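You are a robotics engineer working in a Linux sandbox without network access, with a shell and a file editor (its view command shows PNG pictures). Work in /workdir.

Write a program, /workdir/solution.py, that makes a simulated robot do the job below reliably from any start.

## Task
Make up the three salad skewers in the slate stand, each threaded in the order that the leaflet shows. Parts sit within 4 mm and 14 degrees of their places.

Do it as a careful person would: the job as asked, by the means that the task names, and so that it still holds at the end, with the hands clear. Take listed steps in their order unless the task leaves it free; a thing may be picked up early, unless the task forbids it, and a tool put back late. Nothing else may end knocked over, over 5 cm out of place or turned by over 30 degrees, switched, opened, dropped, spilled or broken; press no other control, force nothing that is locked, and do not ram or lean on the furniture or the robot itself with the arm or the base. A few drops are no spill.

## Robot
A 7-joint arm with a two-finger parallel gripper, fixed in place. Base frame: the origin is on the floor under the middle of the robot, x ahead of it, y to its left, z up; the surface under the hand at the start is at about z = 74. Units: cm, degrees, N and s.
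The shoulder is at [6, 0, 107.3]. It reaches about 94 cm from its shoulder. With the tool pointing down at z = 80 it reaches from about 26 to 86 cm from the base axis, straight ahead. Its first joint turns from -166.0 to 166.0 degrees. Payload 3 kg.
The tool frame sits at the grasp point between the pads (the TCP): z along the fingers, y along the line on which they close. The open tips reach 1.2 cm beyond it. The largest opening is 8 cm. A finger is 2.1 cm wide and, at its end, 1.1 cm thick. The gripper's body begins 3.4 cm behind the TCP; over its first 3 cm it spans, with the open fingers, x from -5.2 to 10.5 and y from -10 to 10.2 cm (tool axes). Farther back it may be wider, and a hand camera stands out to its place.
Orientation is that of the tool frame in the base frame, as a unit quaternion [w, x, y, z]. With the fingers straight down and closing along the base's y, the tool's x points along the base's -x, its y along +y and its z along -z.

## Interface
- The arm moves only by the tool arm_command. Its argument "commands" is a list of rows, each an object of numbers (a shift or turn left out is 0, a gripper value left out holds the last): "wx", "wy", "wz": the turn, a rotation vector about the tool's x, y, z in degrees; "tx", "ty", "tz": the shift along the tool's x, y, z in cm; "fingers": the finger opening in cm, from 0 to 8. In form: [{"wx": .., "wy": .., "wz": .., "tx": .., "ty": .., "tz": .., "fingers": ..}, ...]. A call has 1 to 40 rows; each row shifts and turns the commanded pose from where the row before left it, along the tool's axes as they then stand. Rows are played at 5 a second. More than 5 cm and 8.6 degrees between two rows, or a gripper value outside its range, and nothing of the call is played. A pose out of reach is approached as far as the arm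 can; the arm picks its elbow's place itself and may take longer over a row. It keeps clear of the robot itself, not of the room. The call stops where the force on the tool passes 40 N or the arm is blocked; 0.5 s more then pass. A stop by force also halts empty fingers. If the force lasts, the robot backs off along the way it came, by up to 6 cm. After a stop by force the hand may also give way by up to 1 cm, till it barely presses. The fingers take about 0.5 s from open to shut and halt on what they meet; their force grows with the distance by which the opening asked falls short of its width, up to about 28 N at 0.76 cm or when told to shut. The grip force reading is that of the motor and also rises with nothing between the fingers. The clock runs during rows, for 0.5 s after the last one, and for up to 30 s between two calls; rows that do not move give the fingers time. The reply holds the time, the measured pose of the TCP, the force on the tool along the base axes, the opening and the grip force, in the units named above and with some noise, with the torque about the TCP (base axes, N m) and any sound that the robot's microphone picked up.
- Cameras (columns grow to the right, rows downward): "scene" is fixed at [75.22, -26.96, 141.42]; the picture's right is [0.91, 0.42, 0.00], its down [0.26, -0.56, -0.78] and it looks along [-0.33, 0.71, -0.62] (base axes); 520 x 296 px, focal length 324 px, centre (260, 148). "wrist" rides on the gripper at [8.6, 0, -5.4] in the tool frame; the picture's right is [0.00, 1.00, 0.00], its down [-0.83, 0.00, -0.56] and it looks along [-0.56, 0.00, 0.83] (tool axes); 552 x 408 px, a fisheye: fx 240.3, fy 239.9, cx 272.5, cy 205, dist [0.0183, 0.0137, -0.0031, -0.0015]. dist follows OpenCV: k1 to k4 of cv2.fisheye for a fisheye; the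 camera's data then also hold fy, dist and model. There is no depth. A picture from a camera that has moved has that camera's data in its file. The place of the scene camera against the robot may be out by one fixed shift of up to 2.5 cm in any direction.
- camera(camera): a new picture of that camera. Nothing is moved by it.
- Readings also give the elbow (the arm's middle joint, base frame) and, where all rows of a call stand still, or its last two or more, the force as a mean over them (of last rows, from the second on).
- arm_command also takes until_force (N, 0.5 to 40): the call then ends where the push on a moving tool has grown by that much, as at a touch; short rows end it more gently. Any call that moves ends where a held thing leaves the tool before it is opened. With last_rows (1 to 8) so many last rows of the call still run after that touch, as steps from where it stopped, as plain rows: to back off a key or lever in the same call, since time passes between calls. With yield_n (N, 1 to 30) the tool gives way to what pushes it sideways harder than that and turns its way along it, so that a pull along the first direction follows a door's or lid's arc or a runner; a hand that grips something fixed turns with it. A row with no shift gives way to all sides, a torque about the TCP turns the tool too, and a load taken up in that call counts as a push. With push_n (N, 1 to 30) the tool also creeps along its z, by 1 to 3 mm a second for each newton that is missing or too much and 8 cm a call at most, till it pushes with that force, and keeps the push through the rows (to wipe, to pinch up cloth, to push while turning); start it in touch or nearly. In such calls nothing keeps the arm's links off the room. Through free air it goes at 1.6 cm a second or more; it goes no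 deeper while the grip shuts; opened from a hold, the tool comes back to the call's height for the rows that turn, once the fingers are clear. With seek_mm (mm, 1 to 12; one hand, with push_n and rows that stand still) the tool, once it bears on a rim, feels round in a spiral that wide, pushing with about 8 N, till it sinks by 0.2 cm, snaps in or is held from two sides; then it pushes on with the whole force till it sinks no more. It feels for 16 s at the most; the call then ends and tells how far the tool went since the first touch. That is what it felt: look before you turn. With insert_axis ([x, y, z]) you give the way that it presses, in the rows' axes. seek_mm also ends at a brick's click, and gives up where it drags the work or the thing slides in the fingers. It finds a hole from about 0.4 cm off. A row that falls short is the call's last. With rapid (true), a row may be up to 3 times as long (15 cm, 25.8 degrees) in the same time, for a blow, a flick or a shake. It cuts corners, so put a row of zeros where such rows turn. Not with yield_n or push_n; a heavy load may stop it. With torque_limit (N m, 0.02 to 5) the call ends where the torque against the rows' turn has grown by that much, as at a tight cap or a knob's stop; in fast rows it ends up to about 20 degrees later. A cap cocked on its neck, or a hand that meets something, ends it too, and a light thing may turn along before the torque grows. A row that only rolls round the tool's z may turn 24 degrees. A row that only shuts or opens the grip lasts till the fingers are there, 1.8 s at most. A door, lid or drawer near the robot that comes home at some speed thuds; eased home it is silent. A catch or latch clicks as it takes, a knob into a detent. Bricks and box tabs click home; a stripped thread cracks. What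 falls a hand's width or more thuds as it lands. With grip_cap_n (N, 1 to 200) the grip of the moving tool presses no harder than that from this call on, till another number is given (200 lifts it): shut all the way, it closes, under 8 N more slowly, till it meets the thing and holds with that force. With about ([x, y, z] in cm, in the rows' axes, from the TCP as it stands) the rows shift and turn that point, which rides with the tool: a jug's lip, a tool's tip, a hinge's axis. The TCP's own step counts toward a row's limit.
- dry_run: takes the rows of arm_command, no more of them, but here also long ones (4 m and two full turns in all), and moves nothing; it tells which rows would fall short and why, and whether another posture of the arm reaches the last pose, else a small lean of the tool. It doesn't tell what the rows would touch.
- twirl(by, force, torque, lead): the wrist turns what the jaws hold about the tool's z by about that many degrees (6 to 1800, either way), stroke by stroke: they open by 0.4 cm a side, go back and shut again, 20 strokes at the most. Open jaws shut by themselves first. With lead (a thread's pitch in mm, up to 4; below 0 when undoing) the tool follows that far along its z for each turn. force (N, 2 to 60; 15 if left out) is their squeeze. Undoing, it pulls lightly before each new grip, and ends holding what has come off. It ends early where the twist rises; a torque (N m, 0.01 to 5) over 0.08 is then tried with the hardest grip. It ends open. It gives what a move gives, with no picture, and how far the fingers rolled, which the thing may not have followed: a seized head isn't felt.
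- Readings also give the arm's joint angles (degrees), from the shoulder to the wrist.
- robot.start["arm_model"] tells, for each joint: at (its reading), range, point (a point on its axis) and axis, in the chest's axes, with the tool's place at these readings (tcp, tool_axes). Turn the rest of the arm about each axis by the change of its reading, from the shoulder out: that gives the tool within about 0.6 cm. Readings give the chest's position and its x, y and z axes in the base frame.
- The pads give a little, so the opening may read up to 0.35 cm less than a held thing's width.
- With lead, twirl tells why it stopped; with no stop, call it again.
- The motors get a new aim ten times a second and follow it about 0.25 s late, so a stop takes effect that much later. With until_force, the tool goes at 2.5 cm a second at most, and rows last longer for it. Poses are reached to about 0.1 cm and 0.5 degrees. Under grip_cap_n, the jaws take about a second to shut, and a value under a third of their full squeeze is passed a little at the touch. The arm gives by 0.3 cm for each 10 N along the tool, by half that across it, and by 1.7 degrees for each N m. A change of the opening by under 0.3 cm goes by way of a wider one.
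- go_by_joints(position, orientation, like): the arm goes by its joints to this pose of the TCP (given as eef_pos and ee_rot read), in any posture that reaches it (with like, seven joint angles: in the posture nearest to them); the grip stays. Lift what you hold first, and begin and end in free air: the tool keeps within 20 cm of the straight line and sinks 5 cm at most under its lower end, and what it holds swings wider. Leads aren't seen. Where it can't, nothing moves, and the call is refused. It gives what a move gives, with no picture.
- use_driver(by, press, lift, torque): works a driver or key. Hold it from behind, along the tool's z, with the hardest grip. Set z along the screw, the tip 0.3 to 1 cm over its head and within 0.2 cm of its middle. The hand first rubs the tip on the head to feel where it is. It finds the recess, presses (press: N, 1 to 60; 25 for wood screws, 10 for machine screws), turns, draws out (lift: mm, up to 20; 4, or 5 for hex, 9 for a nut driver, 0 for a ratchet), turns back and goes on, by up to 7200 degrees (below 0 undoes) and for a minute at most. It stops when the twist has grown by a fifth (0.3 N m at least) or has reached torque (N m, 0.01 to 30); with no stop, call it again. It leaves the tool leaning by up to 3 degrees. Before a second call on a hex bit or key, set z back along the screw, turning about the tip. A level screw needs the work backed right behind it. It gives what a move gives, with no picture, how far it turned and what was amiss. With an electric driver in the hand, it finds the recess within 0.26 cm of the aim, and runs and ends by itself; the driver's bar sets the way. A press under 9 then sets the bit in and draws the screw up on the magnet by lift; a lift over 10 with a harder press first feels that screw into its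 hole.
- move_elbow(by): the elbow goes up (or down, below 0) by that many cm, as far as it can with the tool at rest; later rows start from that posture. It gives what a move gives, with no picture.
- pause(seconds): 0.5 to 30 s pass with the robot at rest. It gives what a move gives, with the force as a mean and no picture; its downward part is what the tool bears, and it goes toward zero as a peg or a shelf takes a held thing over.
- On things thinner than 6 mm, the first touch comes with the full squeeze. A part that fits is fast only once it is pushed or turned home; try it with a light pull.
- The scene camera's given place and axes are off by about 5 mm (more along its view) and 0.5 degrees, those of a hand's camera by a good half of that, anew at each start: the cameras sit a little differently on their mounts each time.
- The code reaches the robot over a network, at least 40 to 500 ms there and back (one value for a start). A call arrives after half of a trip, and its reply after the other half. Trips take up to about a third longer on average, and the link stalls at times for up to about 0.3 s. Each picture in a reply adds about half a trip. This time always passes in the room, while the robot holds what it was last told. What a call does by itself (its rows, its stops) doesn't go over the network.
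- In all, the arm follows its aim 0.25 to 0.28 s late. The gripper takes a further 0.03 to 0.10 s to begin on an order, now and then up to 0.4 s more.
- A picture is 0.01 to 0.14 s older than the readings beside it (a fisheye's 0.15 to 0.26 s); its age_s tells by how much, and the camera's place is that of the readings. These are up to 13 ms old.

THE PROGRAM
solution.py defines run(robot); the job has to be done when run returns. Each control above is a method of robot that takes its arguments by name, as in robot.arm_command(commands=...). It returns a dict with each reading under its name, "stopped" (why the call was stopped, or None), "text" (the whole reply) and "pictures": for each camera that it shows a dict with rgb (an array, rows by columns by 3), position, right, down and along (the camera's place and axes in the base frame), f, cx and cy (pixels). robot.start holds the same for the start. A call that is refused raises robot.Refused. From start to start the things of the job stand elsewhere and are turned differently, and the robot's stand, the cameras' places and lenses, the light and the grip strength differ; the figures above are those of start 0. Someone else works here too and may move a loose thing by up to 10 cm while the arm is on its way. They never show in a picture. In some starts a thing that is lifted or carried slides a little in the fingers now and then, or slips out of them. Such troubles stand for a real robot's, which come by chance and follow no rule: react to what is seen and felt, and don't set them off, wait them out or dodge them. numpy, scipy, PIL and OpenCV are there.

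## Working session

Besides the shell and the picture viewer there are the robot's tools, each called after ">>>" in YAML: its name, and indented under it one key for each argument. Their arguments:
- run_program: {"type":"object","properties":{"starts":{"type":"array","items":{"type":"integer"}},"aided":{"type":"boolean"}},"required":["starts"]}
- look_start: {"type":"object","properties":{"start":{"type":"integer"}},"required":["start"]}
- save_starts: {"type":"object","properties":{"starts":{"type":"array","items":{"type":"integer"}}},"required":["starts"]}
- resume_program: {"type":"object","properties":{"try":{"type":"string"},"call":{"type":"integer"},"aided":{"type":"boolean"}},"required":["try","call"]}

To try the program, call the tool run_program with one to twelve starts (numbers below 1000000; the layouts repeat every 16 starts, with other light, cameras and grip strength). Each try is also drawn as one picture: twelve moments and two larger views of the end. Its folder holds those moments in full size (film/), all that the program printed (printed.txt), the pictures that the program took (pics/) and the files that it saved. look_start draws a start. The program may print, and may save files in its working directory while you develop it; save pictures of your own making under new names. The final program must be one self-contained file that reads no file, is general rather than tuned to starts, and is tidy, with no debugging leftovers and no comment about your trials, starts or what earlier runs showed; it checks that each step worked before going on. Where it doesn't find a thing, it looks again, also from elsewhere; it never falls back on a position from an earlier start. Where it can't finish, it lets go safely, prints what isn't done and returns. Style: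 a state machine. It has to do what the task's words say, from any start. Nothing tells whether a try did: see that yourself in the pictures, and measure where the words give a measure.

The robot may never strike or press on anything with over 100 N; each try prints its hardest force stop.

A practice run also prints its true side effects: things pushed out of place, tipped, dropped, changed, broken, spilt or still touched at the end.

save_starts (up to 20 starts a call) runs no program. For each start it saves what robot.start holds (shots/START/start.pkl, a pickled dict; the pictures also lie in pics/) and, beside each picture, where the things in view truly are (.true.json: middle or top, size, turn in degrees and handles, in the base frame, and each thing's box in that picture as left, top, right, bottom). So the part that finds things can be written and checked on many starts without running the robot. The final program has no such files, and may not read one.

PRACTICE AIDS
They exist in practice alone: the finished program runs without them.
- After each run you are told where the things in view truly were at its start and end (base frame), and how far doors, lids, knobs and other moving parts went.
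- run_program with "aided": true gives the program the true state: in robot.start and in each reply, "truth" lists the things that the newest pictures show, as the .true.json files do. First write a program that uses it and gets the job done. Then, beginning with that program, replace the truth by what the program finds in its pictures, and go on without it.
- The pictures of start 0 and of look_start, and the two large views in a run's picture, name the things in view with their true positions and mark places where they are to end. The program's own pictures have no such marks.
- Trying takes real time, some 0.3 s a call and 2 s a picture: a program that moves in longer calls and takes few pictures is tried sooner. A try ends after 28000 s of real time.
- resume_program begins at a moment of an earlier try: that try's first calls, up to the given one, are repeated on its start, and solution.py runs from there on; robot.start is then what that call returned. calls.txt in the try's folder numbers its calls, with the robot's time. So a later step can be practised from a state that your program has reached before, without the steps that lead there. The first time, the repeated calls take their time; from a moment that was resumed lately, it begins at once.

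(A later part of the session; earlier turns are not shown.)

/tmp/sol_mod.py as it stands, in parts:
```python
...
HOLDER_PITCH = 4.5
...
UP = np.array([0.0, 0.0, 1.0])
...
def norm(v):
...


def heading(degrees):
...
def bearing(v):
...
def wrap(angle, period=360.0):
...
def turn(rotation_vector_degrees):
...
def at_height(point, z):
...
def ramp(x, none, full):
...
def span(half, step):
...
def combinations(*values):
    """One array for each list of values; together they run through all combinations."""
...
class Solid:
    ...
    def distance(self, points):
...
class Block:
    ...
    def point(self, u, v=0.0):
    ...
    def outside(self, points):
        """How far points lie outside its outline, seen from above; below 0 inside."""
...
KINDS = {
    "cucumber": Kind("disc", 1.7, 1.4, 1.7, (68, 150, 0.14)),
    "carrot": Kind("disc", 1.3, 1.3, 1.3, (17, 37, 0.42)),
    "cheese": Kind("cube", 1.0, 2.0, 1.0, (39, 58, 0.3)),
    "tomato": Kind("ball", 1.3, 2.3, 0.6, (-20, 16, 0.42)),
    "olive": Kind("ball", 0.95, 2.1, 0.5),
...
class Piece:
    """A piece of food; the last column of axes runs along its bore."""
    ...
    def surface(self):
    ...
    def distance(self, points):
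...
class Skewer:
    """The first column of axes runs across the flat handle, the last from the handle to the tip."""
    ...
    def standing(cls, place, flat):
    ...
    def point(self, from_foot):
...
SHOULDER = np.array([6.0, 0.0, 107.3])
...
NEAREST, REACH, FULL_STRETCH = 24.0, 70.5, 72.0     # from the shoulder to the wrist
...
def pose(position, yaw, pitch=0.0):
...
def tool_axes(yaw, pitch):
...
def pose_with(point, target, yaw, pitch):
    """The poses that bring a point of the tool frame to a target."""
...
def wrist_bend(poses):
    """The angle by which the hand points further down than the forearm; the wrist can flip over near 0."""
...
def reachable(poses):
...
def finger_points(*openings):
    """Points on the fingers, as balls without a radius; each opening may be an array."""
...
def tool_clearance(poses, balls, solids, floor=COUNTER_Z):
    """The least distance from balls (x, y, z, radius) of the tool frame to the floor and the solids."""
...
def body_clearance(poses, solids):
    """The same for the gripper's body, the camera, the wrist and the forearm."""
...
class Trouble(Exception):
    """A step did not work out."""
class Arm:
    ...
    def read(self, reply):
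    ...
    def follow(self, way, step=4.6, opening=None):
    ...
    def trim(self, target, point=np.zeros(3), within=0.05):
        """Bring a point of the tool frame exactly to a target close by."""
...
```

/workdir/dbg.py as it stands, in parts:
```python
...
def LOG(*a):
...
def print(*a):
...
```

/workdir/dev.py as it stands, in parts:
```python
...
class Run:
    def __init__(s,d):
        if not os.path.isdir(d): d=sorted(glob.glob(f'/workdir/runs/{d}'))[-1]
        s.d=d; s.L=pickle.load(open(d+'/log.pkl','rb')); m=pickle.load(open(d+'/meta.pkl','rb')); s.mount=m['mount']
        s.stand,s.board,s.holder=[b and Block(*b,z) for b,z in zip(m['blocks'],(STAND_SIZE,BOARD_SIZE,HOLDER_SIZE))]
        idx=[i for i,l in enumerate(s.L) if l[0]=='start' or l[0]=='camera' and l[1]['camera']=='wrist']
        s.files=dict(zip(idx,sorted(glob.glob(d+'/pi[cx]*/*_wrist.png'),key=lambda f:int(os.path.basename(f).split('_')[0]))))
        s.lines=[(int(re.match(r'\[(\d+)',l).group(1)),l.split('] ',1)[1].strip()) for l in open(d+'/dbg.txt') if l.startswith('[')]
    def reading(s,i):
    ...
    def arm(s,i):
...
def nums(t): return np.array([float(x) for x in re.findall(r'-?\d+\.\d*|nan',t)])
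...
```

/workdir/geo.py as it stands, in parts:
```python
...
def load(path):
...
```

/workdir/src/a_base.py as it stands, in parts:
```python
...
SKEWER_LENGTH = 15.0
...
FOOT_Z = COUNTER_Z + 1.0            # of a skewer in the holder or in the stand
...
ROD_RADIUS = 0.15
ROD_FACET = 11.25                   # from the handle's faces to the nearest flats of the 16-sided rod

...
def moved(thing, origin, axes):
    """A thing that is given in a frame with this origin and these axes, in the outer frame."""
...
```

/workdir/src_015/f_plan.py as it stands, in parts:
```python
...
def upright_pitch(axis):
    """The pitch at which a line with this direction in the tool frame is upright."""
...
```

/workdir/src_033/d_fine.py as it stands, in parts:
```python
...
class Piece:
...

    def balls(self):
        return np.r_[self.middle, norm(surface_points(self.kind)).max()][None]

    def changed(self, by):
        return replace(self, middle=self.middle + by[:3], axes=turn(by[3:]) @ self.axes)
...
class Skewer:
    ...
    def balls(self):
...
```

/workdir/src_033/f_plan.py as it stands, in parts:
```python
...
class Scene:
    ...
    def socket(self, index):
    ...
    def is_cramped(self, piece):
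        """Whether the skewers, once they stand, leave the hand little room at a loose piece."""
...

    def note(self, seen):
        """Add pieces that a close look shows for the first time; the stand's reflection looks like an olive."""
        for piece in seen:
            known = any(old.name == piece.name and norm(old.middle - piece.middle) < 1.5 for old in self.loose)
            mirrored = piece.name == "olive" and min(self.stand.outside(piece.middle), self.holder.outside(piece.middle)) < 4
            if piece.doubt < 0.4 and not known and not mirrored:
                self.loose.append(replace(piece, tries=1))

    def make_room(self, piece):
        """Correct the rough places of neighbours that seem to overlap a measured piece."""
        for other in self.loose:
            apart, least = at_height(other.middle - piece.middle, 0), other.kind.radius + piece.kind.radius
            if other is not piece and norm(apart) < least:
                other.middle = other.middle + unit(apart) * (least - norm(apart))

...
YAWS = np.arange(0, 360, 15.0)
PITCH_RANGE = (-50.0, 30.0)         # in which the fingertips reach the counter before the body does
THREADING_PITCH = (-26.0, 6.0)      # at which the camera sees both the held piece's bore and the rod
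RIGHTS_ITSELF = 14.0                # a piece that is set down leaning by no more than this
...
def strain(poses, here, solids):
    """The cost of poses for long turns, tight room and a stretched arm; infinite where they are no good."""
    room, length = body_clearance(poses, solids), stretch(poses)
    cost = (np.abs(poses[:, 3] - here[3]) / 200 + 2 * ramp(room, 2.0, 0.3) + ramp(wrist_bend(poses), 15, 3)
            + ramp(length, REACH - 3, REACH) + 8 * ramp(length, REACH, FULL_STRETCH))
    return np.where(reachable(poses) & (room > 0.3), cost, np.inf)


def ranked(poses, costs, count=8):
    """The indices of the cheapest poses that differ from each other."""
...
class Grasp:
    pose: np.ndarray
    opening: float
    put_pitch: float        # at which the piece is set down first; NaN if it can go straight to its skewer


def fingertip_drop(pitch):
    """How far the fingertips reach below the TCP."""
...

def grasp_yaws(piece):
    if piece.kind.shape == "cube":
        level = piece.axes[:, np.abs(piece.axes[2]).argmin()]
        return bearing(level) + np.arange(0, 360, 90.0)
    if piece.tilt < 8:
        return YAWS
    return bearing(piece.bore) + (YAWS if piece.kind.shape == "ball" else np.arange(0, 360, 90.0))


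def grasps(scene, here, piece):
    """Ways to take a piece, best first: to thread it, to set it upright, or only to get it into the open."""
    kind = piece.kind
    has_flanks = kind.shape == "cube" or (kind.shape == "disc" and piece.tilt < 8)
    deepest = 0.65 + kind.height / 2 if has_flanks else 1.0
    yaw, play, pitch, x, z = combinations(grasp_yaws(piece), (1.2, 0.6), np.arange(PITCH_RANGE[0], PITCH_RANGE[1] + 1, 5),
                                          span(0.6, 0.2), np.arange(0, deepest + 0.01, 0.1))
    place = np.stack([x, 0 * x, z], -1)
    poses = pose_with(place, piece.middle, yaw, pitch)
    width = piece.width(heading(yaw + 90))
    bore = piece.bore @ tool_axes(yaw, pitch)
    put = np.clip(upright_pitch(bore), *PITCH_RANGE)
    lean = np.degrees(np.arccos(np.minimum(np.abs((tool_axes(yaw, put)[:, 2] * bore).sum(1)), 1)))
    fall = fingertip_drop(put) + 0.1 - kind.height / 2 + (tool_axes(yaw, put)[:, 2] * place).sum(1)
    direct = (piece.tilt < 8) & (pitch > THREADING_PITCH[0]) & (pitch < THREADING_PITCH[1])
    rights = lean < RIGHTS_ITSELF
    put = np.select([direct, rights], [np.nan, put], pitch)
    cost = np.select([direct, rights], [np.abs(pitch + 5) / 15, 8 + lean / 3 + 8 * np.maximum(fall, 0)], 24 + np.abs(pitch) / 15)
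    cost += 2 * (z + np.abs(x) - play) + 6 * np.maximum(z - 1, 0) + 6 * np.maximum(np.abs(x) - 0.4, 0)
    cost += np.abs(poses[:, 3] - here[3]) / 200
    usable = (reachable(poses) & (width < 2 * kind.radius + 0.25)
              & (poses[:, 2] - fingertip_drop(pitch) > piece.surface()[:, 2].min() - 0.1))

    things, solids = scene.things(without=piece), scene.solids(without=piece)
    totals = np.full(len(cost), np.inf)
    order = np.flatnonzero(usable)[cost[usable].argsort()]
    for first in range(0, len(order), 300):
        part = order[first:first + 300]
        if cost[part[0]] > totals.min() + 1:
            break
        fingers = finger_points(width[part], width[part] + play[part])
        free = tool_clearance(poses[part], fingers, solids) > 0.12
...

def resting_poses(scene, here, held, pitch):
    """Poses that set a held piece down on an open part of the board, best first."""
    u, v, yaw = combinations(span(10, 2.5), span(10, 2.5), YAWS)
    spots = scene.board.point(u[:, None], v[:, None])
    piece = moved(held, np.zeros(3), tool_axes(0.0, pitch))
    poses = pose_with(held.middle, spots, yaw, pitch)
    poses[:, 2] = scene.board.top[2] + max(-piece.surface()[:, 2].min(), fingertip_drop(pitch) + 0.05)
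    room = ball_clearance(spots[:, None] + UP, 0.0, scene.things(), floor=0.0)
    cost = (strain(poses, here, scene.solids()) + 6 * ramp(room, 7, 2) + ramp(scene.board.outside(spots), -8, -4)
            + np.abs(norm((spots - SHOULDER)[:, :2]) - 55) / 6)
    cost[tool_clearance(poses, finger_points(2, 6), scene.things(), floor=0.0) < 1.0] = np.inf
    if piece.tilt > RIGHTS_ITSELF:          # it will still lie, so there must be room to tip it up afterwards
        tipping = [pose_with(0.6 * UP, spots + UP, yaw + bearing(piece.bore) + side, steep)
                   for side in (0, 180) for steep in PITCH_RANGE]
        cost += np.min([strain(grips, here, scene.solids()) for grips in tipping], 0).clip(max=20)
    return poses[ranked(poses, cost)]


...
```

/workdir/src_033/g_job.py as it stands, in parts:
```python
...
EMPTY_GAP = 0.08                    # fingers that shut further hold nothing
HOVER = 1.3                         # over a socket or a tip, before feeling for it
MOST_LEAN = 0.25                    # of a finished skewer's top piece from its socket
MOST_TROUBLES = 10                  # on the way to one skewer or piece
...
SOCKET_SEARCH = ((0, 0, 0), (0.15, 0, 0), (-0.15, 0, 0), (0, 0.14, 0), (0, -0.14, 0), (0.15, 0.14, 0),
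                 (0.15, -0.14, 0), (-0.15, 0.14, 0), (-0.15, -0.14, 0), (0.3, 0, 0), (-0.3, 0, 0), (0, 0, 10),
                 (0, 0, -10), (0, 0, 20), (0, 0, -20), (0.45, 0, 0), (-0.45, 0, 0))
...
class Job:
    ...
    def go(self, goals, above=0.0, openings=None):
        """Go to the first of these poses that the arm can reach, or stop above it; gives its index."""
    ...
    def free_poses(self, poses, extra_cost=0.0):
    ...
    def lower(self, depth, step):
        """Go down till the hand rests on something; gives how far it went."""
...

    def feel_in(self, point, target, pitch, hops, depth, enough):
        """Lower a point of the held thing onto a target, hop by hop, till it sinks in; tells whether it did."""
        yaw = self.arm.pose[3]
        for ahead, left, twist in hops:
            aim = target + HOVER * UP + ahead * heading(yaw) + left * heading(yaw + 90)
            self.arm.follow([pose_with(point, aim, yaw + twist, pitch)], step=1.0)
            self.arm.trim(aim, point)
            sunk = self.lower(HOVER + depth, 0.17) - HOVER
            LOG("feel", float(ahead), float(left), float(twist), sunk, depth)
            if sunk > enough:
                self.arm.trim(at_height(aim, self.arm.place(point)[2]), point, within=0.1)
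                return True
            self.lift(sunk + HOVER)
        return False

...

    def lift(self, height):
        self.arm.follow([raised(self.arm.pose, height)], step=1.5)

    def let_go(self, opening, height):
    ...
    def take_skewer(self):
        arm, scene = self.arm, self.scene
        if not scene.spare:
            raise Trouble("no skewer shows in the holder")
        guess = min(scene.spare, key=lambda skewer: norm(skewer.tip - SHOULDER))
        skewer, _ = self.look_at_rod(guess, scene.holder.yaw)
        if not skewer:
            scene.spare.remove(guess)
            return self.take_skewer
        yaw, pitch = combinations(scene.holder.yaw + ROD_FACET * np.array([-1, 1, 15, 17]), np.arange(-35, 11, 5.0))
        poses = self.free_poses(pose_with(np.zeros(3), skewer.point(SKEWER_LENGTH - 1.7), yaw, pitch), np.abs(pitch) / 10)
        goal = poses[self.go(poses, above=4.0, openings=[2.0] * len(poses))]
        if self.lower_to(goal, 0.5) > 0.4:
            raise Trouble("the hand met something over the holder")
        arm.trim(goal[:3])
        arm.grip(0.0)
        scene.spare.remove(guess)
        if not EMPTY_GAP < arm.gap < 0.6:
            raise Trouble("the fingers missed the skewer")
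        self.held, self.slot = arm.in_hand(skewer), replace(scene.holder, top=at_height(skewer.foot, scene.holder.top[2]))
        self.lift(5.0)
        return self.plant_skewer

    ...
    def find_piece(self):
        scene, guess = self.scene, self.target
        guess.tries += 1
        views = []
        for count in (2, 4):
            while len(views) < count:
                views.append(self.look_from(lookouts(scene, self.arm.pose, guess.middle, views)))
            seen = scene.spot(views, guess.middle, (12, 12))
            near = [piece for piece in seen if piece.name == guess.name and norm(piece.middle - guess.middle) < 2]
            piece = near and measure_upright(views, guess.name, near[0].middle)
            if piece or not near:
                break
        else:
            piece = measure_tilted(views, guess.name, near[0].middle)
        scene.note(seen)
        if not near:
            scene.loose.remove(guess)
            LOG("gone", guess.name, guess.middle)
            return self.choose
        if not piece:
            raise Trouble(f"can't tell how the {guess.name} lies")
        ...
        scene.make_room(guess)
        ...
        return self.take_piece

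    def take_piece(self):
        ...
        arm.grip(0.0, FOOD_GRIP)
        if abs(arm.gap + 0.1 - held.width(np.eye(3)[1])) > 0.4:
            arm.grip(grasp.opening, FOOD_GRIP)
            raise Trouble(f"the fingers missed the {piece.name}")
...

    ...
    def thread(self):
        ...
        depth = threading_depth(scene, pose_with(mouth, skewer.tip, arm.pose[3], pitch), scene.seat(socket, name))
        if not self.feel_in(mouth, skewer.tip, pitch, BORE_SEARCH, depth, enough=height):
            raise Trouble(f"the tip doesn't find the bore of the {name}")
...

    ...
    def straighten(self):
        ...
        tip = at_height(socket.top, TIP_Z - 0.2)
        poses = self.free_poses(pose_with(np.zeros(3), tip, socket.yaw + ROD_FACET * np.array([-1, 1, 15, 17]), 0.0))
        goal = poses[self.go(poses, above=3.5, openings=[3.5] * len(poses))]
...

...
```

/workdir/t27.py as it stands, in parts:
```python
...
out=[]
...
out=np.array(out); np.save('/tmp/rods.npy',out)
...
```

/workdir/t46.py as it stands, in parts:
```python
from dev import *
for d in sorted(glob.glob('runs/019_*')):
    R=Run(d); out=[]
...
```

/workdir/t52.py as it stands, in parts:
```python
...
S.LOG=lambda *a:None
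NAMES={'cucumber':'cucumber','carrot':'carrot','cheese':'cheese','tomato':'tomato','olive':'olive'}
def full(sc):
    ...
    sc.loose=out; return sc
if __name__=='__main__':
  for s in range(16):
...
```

```bash
cd /workdir; mkdir -p lay; cp /tmp/true*.pkl /tmp/scene*.pkl lay/; python - <<'E'
p='src/f_plan.py'; s=open(p).read()
a=s.index('def grasp_yaws'); b=s.index('def resting_poses')
s=s[:a]+'''def grasp_yaws(piece):
    """Yaws for a grasp, and by how much the fingers are then askew to the piece's flat faces."""
    yaws = np.arange(0, 360, 5.0)
    if piece.kind.shape == "cube":
        return bearing(piece.axes[:, np.abs(piece.axes[2]).argmin()]) + yaws, np.abs(wrap(yaws, 90))
    if piece.tilt < 8:
        return yaws, 0 * yaws
    return bearing(piece.bore) + yaws, np.abs(wrap(yaws, 90)) * (piece.kind.shape == "disc")


def grasps(scene, here, piece):
    """Ways to take a piece, best first: to thread it, to set it upright, or only to get it into the open."""
    kind = piece.kind
    has_flanks = kind.shape == "cube" or (kind.shape == "disc" and piece.tilt < 8)
    deepest = 0.65 + kind.height / 2 if has_flanks else 1.0
    yaws, askews = grasp_yaws(piece)
    side, play, pitch, x, z = combinations(np.flatnonzero(askews <= 30), (1.2, 0.6), PITCHES, span(0.6, 0.2),
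                                           np.arange(0, deepest + 0.01, 0.1))
    yaw, askew, width = yaws[side], askews[side], piece.width(heading(yaws + 90))[side]
    place = np.stack([x, 0 * x, z], -1)
    poses = pose_with(place, piece.middle, yaw, pitch)
    bore = piece.bore @ tool_axes(yaw, pitch)
    put = np.clip(upright_pitch(bore), PITCHES[0], PITCHES[-1])
    down = tool_axes(yaw, put)[:, 2]
    lean = np.degrees(np.arccos(np.minimum(np.abs((down * bore).sum(1)), 1)))
    fall = fingertip_drop(put) + 0.1 - kind.height / 2 + (down * place).sum(1)
    square = (askew == 0) & (width < 2 * kind.radius + 0.25)
    direct = square & (piece.tilt < 8) & (pitch > THREADING_PITCH[0]) & (pitch < THREADING_PITCH[1])
    rights = square & (lean < RIGHTS_ITSELF)
    put = np.select([direct, rights], [np.nan, put], pitch)
    cost = np.select([direct, rights], [np.abs(pitch + 5) / 15, 8 + lean / 3 + 8 * np.maximum(fall, 0)],
                     24 + np.abs(pitch) / 15 + askew / 3 + 6 * ~square)
    cost += 2 * (z + np.abs(x) - play) + 6 * np.maximum(z - 1, 0) + 6 * np.maximum(np.abs(x) - 0.4, 0)
    cost += np.abs(poses[:, 3] - here[3]) / 200
    usable = reachable(poses) & (poses[:, 2] - fingertip_drop(pitch) > piece.surface()[:, 2].min() - 0.1)

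    things, solids = scene.things(without=piece), scene.solids(without=piece)
    totals = np.full(len(cost), np.inf)
    order = np.flatnonzero(usable)[cost[usable].argsort()]
    for first in range(0, len(order), 500):
        part = order[first:first + 500]
        if cost[part[0]] > totals.min() + 1:
            break
        fingers = finger_points(width[part], width[part] + play[part])
        free = tool_clearance(poses[part], fingers, solids) > 0.12
        if free.any():
            part, aside = part[free], tool_clearance(poses[part[free]], fingers[free], things, floor=0.0)
            totals[part] = cost[part] + 5 * ramp(aside, 1.0, 0.1) + strain(poses[part], here, solids)
    return [Grasp(poses[i], width[i] + play[i], put[i], square[i]) for i in ranked(poses, totals)]


'''+s[b:]
s=s.replace('''    put_pitch: float        # at which the piece is set down first; NaN if it can go straight to its skewer
''','''    put_pitch: float        # at which the piece is set down first; NaN if it can go straight to its skewer
    square: bool            # if not, the piece will turn between the fingers
''')
s=s.replace('''PITCH_RANGE = (-50.0, 30.0)         # in which the fingertips reach the counter before the body does
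''','''PITCHES = np.arange(-50, 31, 5.0)   # at which the fingertips reach the counter before the body does
''')
s=s.replace("for side in (0, 180) for steep in PITCH_RANGE]","for side in (0, 180) for steep in PITCHES[[0, -1]]]")
s=s.replace('''    cost = (np.abs(poses[:, 3] - here[3]) / 200 + 2 * ramp(room, 2.0, 0.3) + ramp(wrist_bend(poses), 15, 3)
            + ramp(length, REACH - 3, REACH) + 8 * ramp(length, REACH, FULL_STRETCH))
    return np.where(reachable(poses) & (room > 0.3), cost, np.inf)
''','''    cost = (np.abs(poses[:, 3] - here[3]) / 200 + 2 * ramp(room, 2.0, 0.3) + 60 * ramp(room, 0.3, -0.1)
            + ramp(wrist_bend(poses), 15, 3) + ramp(length, REACH - 3, REACH) + 8 * ramp(length, REACH, FULL_STRETCH))
    return np.where(reachable(poses) & (room > -0.1), cost, np.inf)
''')
open(p,'w').write(s)
p='src/g_job.py'; s=open(p).read()
s=s.replace('''        if abs(arm.gap + 0.1 - held.width(np.eye(3)[1])) > 0.4:
''','''        if not (-0.5 if grasp.square else -1.4) < arm.gap - held.width(np.eye(3)[1]) < 0.3 or arm.gap < 0.8:
''')
open(p,'w').write(s)
E
grep -n PITCH_RANGE src/*.py; cat > t61.py <<'E'
# all real piece places (from logs) x random kind / yaw / pose noise
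from dev import *
from t52 import full
import multiprocessing as mp,time
def places(s):
    sc=pickle.load(open(f'lay/true{s}.pkl','rb'))
    for d in sorted(glob.glob('runs/019_*')+glob.glob('runs/025_*')):
        if int(d.split('start')[1])%16!=s: continue
        puts=[]
        for l in open(d+'/dbg.txt'):
            w=l.split('] ',1)[1] if l.startswith('[') else ''
            if w.startswith('put'): puts.append(nums(w)[:3])
            if w.startswith('piece'):
                x=nums(w); c=x[:3]
                if len(sc.loose)<15 and not any(norm(p.middle-c)<1.5 for p in sc.loose) and not any(norm((q-c)[:2])<3 for q in puts):
                    sc.loose.append(Piece(w.split()[1],c,turn([x[3],0,0])))
    return sc
def one(s):
    sc=places(s); pickle.dump(sc,open(f'lay/all{s}.pkl','wb')); rng=np.random.default_rng(s); out=[]; T=0
    L0=sc.leaflet
    for p in list(sc.loose):
        r=norm(p.middle[:2]-[6,0])
        if not(r>76 or L0.distance(p.middle)<9 or sc.stand.outside(p.middle)<7 or sc.holder.outside(p.middle)<8 or p.tilt>8): continue
        f=copy.copy(sc); f.planted=[None]*3; f.stacks=[[],[],[]]; f.spare=[Skewer.standing(sc.holder.point(k*HOLDER_PITCH),sc.holder.along) for k in(-1,0,1)]
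        if not sc.is_cramped(p): full(f)
        f.leaflet=replace(L0,middle=L0.middle-0.3*L0.axes[:,1]); res=''
        floor=p.surface()[:,2].min()
        for q in [p]+[Piece(n,at_height(p.middle,floor+KINDS[n].height/2),turn(rng.uniform(0,90)*UP)) for n in('cheese','cheese','olive','cucumber') if r>80 or L0.distance(p.middle)<7]:
            f.loose=[x for x in sc.loose if x is not p]+[q]; t=time.time(); G=grasps(f,pose([40,40,95],45,0),q); T=max(T,time.time()-t)
            room=G and body_clearance(G[0].pose[None],f.solids(q))[0]
            res+=' NONE' if not G else ' ok' if room>.3 and G[0].square and np.isnan(G[0].put_pitch) else ' [p%.0f put%.0f %.2f%s]'%(G[0].pose[4],G[0].put_pitch,room,'' if G[0].square else ' askew')
        if res.replace(' ok','') and (p.tilt<8 or 'NONE' in res or 'askew' in res): out.append('%s r%.0f leaf %.1f t%d:%s'%(p.name[:3],r,L0.distance(p.middle),p.tilt,res))
    return '%d n=%d %.1fs '%(s,len(sc.loose),T)+'\n      '.join(out)
if __name__=='__main__':
    with mp.Pool(2) as P:
        for r in P.imap(one,range(16)): print(r,flush=True)
E
export OMP_NUM_THREADS=1 OPENBLAS_NUM_THREADS=1; time timeout 570 python t61.py
```

```text
0 n=15 1.9s cuc r82 leaf 8.8 t0: ok [p15 put15 1.01] ok ok ok
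1 n=15 3.5s 
2 n=15 6.8s 
3 n=15 2.6s car r87 leaf 5.3 t0: [p30 put30 0.36] [p30 put30 0.37 askew] [p30 put30 0.37 askew] [p30 put30 0.39] [p30 put30 0.38]
4 n=15 3.0s 
5 n=15 7.7s car r81 leaf 10.8 t0: ok ok [p20 put20 1.92] ok ok
6 n=15 6.8s 
7 n=15 9.1s 
8 n=15 7.4s 
9 n=15 1.8s car r82 leaf 6.9 t0: ok [p15 put15 1.69] ok ok ok
10 n=15 7.9s 
11 n=15 5.7s oli r85 leaf 31.8 t0: ok ok [p-30 put-30 1.73 askew] ok ok
12 n=15 2.2s 
13 n=15 5.5s 
14 n=15 1.2s 
15 n=15 4.4s 
real	2m49.321s
user	5m22.327s
sys	0m5.643s
```

```bash
cd /workdir; python - <<'E'
import glob,re,numpy as np
sk=[];pc=[]
for f in glob.glob('runs/0[12][3-9]_*/dbg.txt'):
    if 'start100' in f: continue
    for l in open(f):
        if ' feel ' in l:
            x=[float(v) for v in re.findall(r'-?\d+\.\d+',l)]
            if len(x)>=5: (sk if abs(x[4]-2.35)<.2 and x[4]>2.2 and False else pc).append((x[3],x[4]))
pc=np.array(pc); m=pc[:,0]<pc[:,1]-0.3
print(len(pc),m.sum()); print(np.round(pc[m][np.argsort(pc[m][:,0])],2).tolist())
E
python - <<'E'
p='/workdir/src/g_job.py'; s=open(p).read()
a=s.index('    def feel_in('); b=s.index('    def lift(self')
s=s[:a]+'''    def feel_in(self, point, target, pitch, hops, hover, depth, enough):
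        """Lower a point of the held thing onto a target, hop by hop, till it sinks in; tells whether it did."""
        yaw = self.arm.pose[3]
        for ahead, left, twist in hops:
            aim = target + hover * UP + ahead * heading(yaw) + left * heading(yaw + 90)
            self.arm.follow([pose_with(point, aim, yaw + twist, pitch)], step=1.0)
            self.arm.trim(aim, point)
            sunk = self.lower(hover + depth, 0.17) - hover
            LOG("feel", float(ahead), float(left), float(twist), sunk, depth)
            if sunk > enough:
                self.arm.trim(at_height(aim, self.arm.place(point)[2]), point, within=0.1)
                return True
            self.lift(sunk + hover)
            if sunk < -0.7:
                raise Trouble("the held thing touches too early")
        return False

    def hover_skewer(self, slot):
        """Bring the held skewer upright over a slot, with its handle along it; gives the hand's pitch."""
        pitch = upright_pitch(self.held.axes[:, 2])
        yaws = slot.yaw - bearing(tool_axes(0.0, pitch) @ self.held.axes[:, 0]) + np.array([0, 180])
        if self.troubles:
            self.go(self.free_poses(pose_with(self.held.foot, slot.point(0, 2), yaws, pitch)), above=6.0)
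            self.feel_slide(slot.top[2])
        self.go(self.free_poses(pose_with(self.held.foot, slot.top, yaws, pitch)), above=6.0)
        return pitch

    def feel_slide(self, level):
        """Touch down on a level surface to learn how far the skewer has slid in the fingers."""
        sunk = self.lower(self.arm.place(self.held.foot)[2] - level + 1.0, 0.17)
        slide = self.arm.place(self.held.foot)[2] - level
        LOG("slide", float(slide))
        self.held = replace(self.held, middle=self.held.middle - slide * self.held.axes[:, 2])
        self.lift(sunk)

    def stick_in(self, slot, pitch):
        if not self.feel_in(self.held.foot, slot.top, pitch, SOCKET_SEARCH, 3.0, slot.top[2] - FOOT_Z, enough=1.1):
            raise Trouble("the handle doesn't find its slot")
        self.let_go(2.5, 5.0)

'''+s[b:]
s=s.replace("BORE_SEARCH, depth, enough=height)","BORE_SEARCH, 1.3, depth, enough=height)")
s=s.replace("HOVER = 1.3                         # over a socket or a tip, before feeling for it\n","")
s=s.replace('''        yaw, pitch = combinations(scene.holder.yaw + ROD_FACET * np.array([-1, 1, 15, 17]), np.arange(-35, 11, 5.0))
        poses = self.free_poses(pose_with(np.zeros(3), skewer.point(SKEWER_LENGTH - 1.7), yaw, pitch), np.abs(pitch) / 10)
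''','''        yaw, pitch, depth = combinations(scene.holder.yaw + ROD_FACETS, np.arange(-35, 11, 5.0), (2.6, 2.1, 1.6))
        poses = pose_with(np.zeros(3), skewer.point(SKEWER_LENGTH - depth[:, None]), yaw, pitch)
        poses = self.free_poses(poses, np.abs(pitch) / 10 - 3 * depth)
''')
s=s.replace("socket.yaw + ROD_FACET * np.array([-1, 1, 15, 17])","socket.yaw + ROD_FACETS")
s=s.replace('''        self.lift(5.0)
        return self.plant_skewer''','''        self.lift(6.5)
        return self.plant_skewer''')
s=s.replace("        scene.note(seen)\n","        scene.note(seen, guess)\n")
open(p,'w').write(s)
p='/workdir/src/a_base.py'; s=open(p).read()
s=s.replace("ROD_FACET = 11.25                   # from the handle's faces to the nearest flats of the 16-sided rod","ROD_FACETS = 11.25 * np.array([-1, 1, 15, 17])      # from the handle's faces to the nearest flats of the 16-sided rod")
open(p,'w').write(s)
p='/workdir/src/d_fine.py'; s=open(p).read()
s=s.replace('''    def balls(self):
        return np.array([np.r_[self.point(length), 0.7] for length in np.arange(0.5, SKEWER_LENGTH)])
''','''    def balls(self):
        """The room that it needs when carried, also if it slides down in the fingers."""
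        return np.array([np.r_[self.point(length), 0.7] for length in np.arange(-1.5, SKEWER_LENGTH)])
''')
open(p,'w').write(s)
p='/workdir/src/f_plan.py'; s=open(p).read()
a=s.index('    def note('); b=s.index('    def make_room')
s=s[:a]+'''    def note(self, seen, target):
        """Take in what a close look at a target shows around it; the stand's reflection looks like an olive."""
        unconfirmed = [old for old in self.loose if old is not target]
        for piece in seen:
            same = [old for old in self.loose if old.name == piece.name and norm(old.middle - piece.middle) < 1.5]
            mirrored = piece.name == "olive" and min(self.stand.outside(piece.middle), self.holder.outside(piece.middle)) < 4
            if not same and not mirrored and piece.doubt < 0.4:
                self.loose.append(replace(piece, tries=1))
            for old in same[:1]:
                if old in unconfirmed and old.doubt > 0 and piece.doubt < 0.3:
                    old.middle = piece.middle
            unconfirmed = [old for old in unconfirmed if old not in same]
        for old in unconfirmed:
            if norm(old.middle - target.middle) < 4 and old.doubt > 0.2:
                old.doubt += 0.1

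'''+s[b:]
open(p,'w').write(s)
E
cat > t62.py <<'E'
from dev import *
for s in range(16):
    sc=pickle.load(open(f'lay/all{s}.pkl','rb')); sc.planted=[None]*3; sc.stacks=[[],[],[]]
    sc.spare=[Skewer.standing(sc.holder.point(k*HOLDER_PITCH),sc.holder.along) for k in(-1,0,1)]; line=''
    for k in range(3):
        sk=min(sc.spare,key=lambda x:norm(x.tip-SHOULDER)); here=pose([10,60,95],90)
        yaw,pitch,depth=combinations(sc.holder.yaw+ROD_FACETS,np.arange(-35,11,5.),(2.6,2.1,1.6))
        P=pose_with(np.zeros(3),sk.point(15-depth[:,None]),yaw,pitch); i=ranked(P,strain(P,here,sc.solids())+abs(pitch)/10-3*depth)[0]
        held=moved(replace(sk,middle=sk.middle-P[i,:3]),np.zeros(3),tool_axes(P[i,3],P[i,4]).T); r1=body_clearance(P[i][None],sc.solids())[0]; sc.spare.remove(sk)
        so=sc.socket(k); pt=upright_pitch(held.axes[:,2]); yaws=so.yaw-bearing(tool_axes(0.,pt)@held.axes[:,0])+np.array([0,180])
        Q=pose_with(held.foot,at_height(so.top,FOOT_Z),yaws,pt); c=strain(pose_with(held.foot,so.top,yaws,pt),P[i],sc.solids()); j=c.argmin()
        line+=' | p%3.0f d%.1f room %.1f -> %.1f%s'%(pitch[i],depth[i],r1,body_clearance(Q[j][None],sc.solids())[0],'' if np.isfinite(c[j]) else ' NONE'); sc.planted[k]=Skewer.standing(so.top,so.along)
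    print(s,line)
E
python t62.py
```

```text
715 169
[[-0.21, 3.4], [-0.19, 3.7], [-0.18, 3.4], [-0.17, 4.3], [-0.16, 3.5], [-0.16, 3.7], [-0.16, 3.7], [-0.15, 3.7], [-0.14, 2.35], [-0.14, 2.35], [-0.14, 2.35], [-0.13, 3.7], [-0.13, 2.36], [-0.12, 2.33], [-0.12, 4.3], [-0.12, 2.35], [-0.12, 2.36], [-0.12, 3.7], [-0.11, 2.35], [-0.11, 2.35], [-0.1, 4.2], [-0.1, 4.2], [-0.1, 2.35], [-0.1, 2.36], [-0.09, 3.4], [-0.09, 3.4], [-0.09, 3.5], [-0.08, 2.35], [-0.08, 2.35], [-0.08, 3.7], [-0.08, 4.3], [-0.08, 3.7], [-0.08, 2.35], [-0.08, 2.34], [-0.08, 2.35], [-0.07, 2.34], [-0.07, 2.35], [-0.07, 2.35], [-0.07, 2.35], [-0.07, 3.6], [-0.07, 2.36], [-0.06, 3.6], [-0.06, 2.35], [-0.06, 4.1], [-0.06, 2.36], [-0.05, 3.6], [-0.05, 2.36], [-0.05, 2.34], [-0.05, 2.35], [-0.05, 2.35], [-0.05, 2.35], [-0.05, 2.35], [-0.05, 2.38], [-0.04, 3.7], [-0.04, 2.36], [-0.04, 2.35], [-0.04, 2.35], [-0.04, 2.35], [-0.03, 2.35], [-0.03, 3.7], [-0.03, 3.6], [-0.03, 2.34], [-0.03, 2.35], [-0.03, 2.35], [-0.03, 2.35], [-0.03, 3.7], [-0.02, 3.6], [-0.02, 2.33], [-0.02, 2.35], [-0.02, 2.34], [-0.02, 2.37], [-0.01, 2.38], [-0.01, 2.36], [-0.01, 2.39], [-0.01, 2.4], [-0.0, 2.35], [0.0, 3.6], [-0.0, 2.36], [0.0, 4.5], [-0.0, 4.5], [-0.0, 3.7], [-0.0, 3.7], [-0.0, 2.35], [-0.0, 2.35], [0.0, 2.35], [0.01, 2.35], [0.01, 2.37], [0.01, 2.39], [0.01, 3.5], [0.01, 4.1], [0.01, 3.8], [0.01, 3.8], [0.01, 3.6], [0.01, 2.36], [0.02, 2.35], [0.02, 3.5], [0.02, 2.36], [0.02, 2.35], [0.03, 3.7], [0.03, 3.7], [0.03, 3.6], [0.04, 3.6], [0.04, 4.4], [0.04, 2.35], [0.05, 3.8], [0.05, 2.35], [0.05, 3.7], [0.06, 3.7], [0.06, 3.6], [0.06, 2.35], [0.06, 3.9], [0.06, 3.7], [0.07, 3.7], [0.07, 3.6], [0.07, 4.2], [0.08, 3.6], [0.08, 4.4], [0.08, 2.36], [0.08, 2.36], [0.08, 3.9], [0.08, 2.35], [0.09, 2.39], [0.09, 2.36], [0.1, 4.3],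 [0.1, 3.6], [0.1, 3.8], [0.11, 4.4], [0.11, 3.7], [0.11, 3.7], [0.12, 4.4], [0.12, 4.5], [0.12, 3.6], [0.12, 3.6], [0.13, 4.5], [0.13, 3.6], [0.13, 4.3], [0.13, 4.3], [0.14, 4.9], [0.15, 3.7], [0.15, 3.8], [0.15, 4.3], [0.15, 3.8], [0.16, 4.3], [0.16, 4.7], [0.17, 4.1], [0.18, 3.8], [0.18, 2.35], [0.19, 3.7], [0.19, 3.7], [0.19, 4.6], [0.19, 4.4], [0.2, 4.4], [0.2, 3.9], [0.2, 4.1], [0.2, 4.4], [0.2, 4.3], [0.2, 3.8], [0.21, 3.6], [0.22, 4.6], [0.22, 4.0], [0.23, 4.0], [0.23, 4.1], [0.24, 4.4], [0.26, 3.7], [0.27, 3.9], [0.3, 4.0], [0.31, 3.9], [0.32, 4.6], [0.33, 4.0]]
0  | p  0 d2.6 room 0.8 -> 8.4 | p  0 d2.6 room 0.8 -> 3.1 | p  0 d2.6 room 0.8 -> 3.1
1  | p  0 d2.6 room 0.8 -> 10.7 | p  5 d2.6 room 0.8 -> 3.7 | p-20 d2.6 room 0.9 -> 0.9
2  | p  0 d2.6 room 0.8 -> 6.2 | p  0 d2.6 room 0.8 -> 3.1 | p  0 d2.6 room 0.8 -> 3.1
3  | p  0 d2.6 room 0.8 -> 11.3 | p  5 d2.6 room 0.8 -> 3.7 | p-15 d2.6 room 0.8 -> 1.5
4  | p  0 d2.6 room 0.8 -> 10.4 | p  0 d2.6 room 0.8 -> 3.1 | p 10 d2.6 room 0.8 -> 4.2
5  | p  0 d2.6 room 0.8 -> 8.4 | p  0 d2.6 room 0.8 -> 3.1 | p  0 d2.6 room 0.8 -> 3.1
6  | p  0 d2.6 room 0.8 -> 7.0 | p  0 d2.6 room 0.8 -> 3.1 | p 10 d2.6 room 0.8 -> 4.2
7  | p  0 d2.6 room 0.8 -> 15.6 | p  0 d2.6 room 0.8 -> 3.1 | p  5 d2.6 room 0.8 -> 3.7
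8  | p  0 d2.6 room 0.8 -> 5.2 | p  0 d2.6 room 0.8 -> 3.1 | p  0 d2.6 room 0.8 -> 1.5
9  | p  0 d2.6 room 0.8 -> 8.1 | p  0 d2.6 room 0.8 -> 3.1 | p 10 d2.6 room 0.8 -> 0.4
10  | p  0 d2.6 room 0.8 -> 8.5 | p  0 d2.6 room 0.8 -> 3.1 | p  5 d2.6 room 0.8 -> 3.7
11  | p  0 d2.6 room 0.8 -> 10.1 | p  0 d2.6 room 0.8 -> 3.1 | p  5 d2.6 room 0.8 -> 3.7
12  | p  0 d2.6 room 0.8 -> 9.3 | p  0 d2.6 room 0.8 -> 3.1 | p  5 d2.6 room 0.8 -> 3.7
13  | p  0 d2.6 room 0.8 -> 6.2 | p  0 d2.6 room 0.8 -> 3.1 | p  5 d2.6 room 0.8 -> 3.7
14  | p  0 d2.6 room 0.8 -> 9.5 | p  0 d2.6 room 0.8 -> 3.1 | p  0 d2.6 room 0.8 -> 3.1
15  | p  0 d2.6 room 0.8 -> 7.9 | p  0 d2.6 room 0.8 -> 3.1 | p  0 d2.6 room 0.8 -> 3.1
```

```bash
cd /workdir && ls && cat mk.sh mkfinal.sh keep.sh && wc -l src/*.py && ls runs | tail -30
```

```text
cache.pkl
cache.py
cal0.py
collect.py
dbg.py
dev.py
e1.py
e2.py
e3.py
e4.py
e5.py
e6.py
e7.py
e8.py
e9.py
geo.py
inject.py
keep.sh
lay
leaf_all.py
lib0.py
mk.sh
mkfinal.sh
pics
rec.py
rect.py
runs
shots
solution.py
src
src_015
src_033
start0
t1.py
t10.py
t11.py
t12.py
t13.py
t14.py
t15.py
t16.py
t17.py
t18.py
t19.py
t2.py
t20.py
t21.py
t22.py
t23.py
t24.py
t25.py
t26.py
t27.py
t28.py
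t29.py
t3.py
t30.py
t31.py
t32.py
t33.py
t34.py
t35.py
t36.py
t37.py
t38.py
t39.py
t4.py
t40.py
t41.py
t42.py
t43.py
t44.py
t45.py
t46.py
t47.py
t48.py
t49.py
t5.py
t50.py
t51.py
t52.py
t53.py
t54.py
t55.py
t56.py
t57.py
t58.py
t59.py
t6.py
t60.py
t61.py
t62.py
t7.py
t8.py
t9.py
tile.py
v
cat src/*.py rec.py "$@" > solution.py
cat src/*.py | grep -v '^ *LOG(' > solution.py
for d in runs/*/pics; do [ -d $d ] && mv $d ${d%pics}pix; done; true
  287 src/a_base.py
  106 src/b_stand.py
  110 src/c_survey.py
  328 src/d_fine.py
  247 src/e_arm.py
  231 src/f_plan.py
  443 src/g_job.py
 1752 total
024_start54
024_start56
024_start57
024_start60
024_start61
024_start62
025_start100
025_start101
025_start102
025_start104
025_start105
025_start106
025_start107
025_start108
025_start111
025_start112
025_start113
025_start115
033_start101
033_start104
033_start111
033_start114
033_start225
033_start235
033_start239
033_start270
033_start273
033_start294
033_start295
033_start316
```

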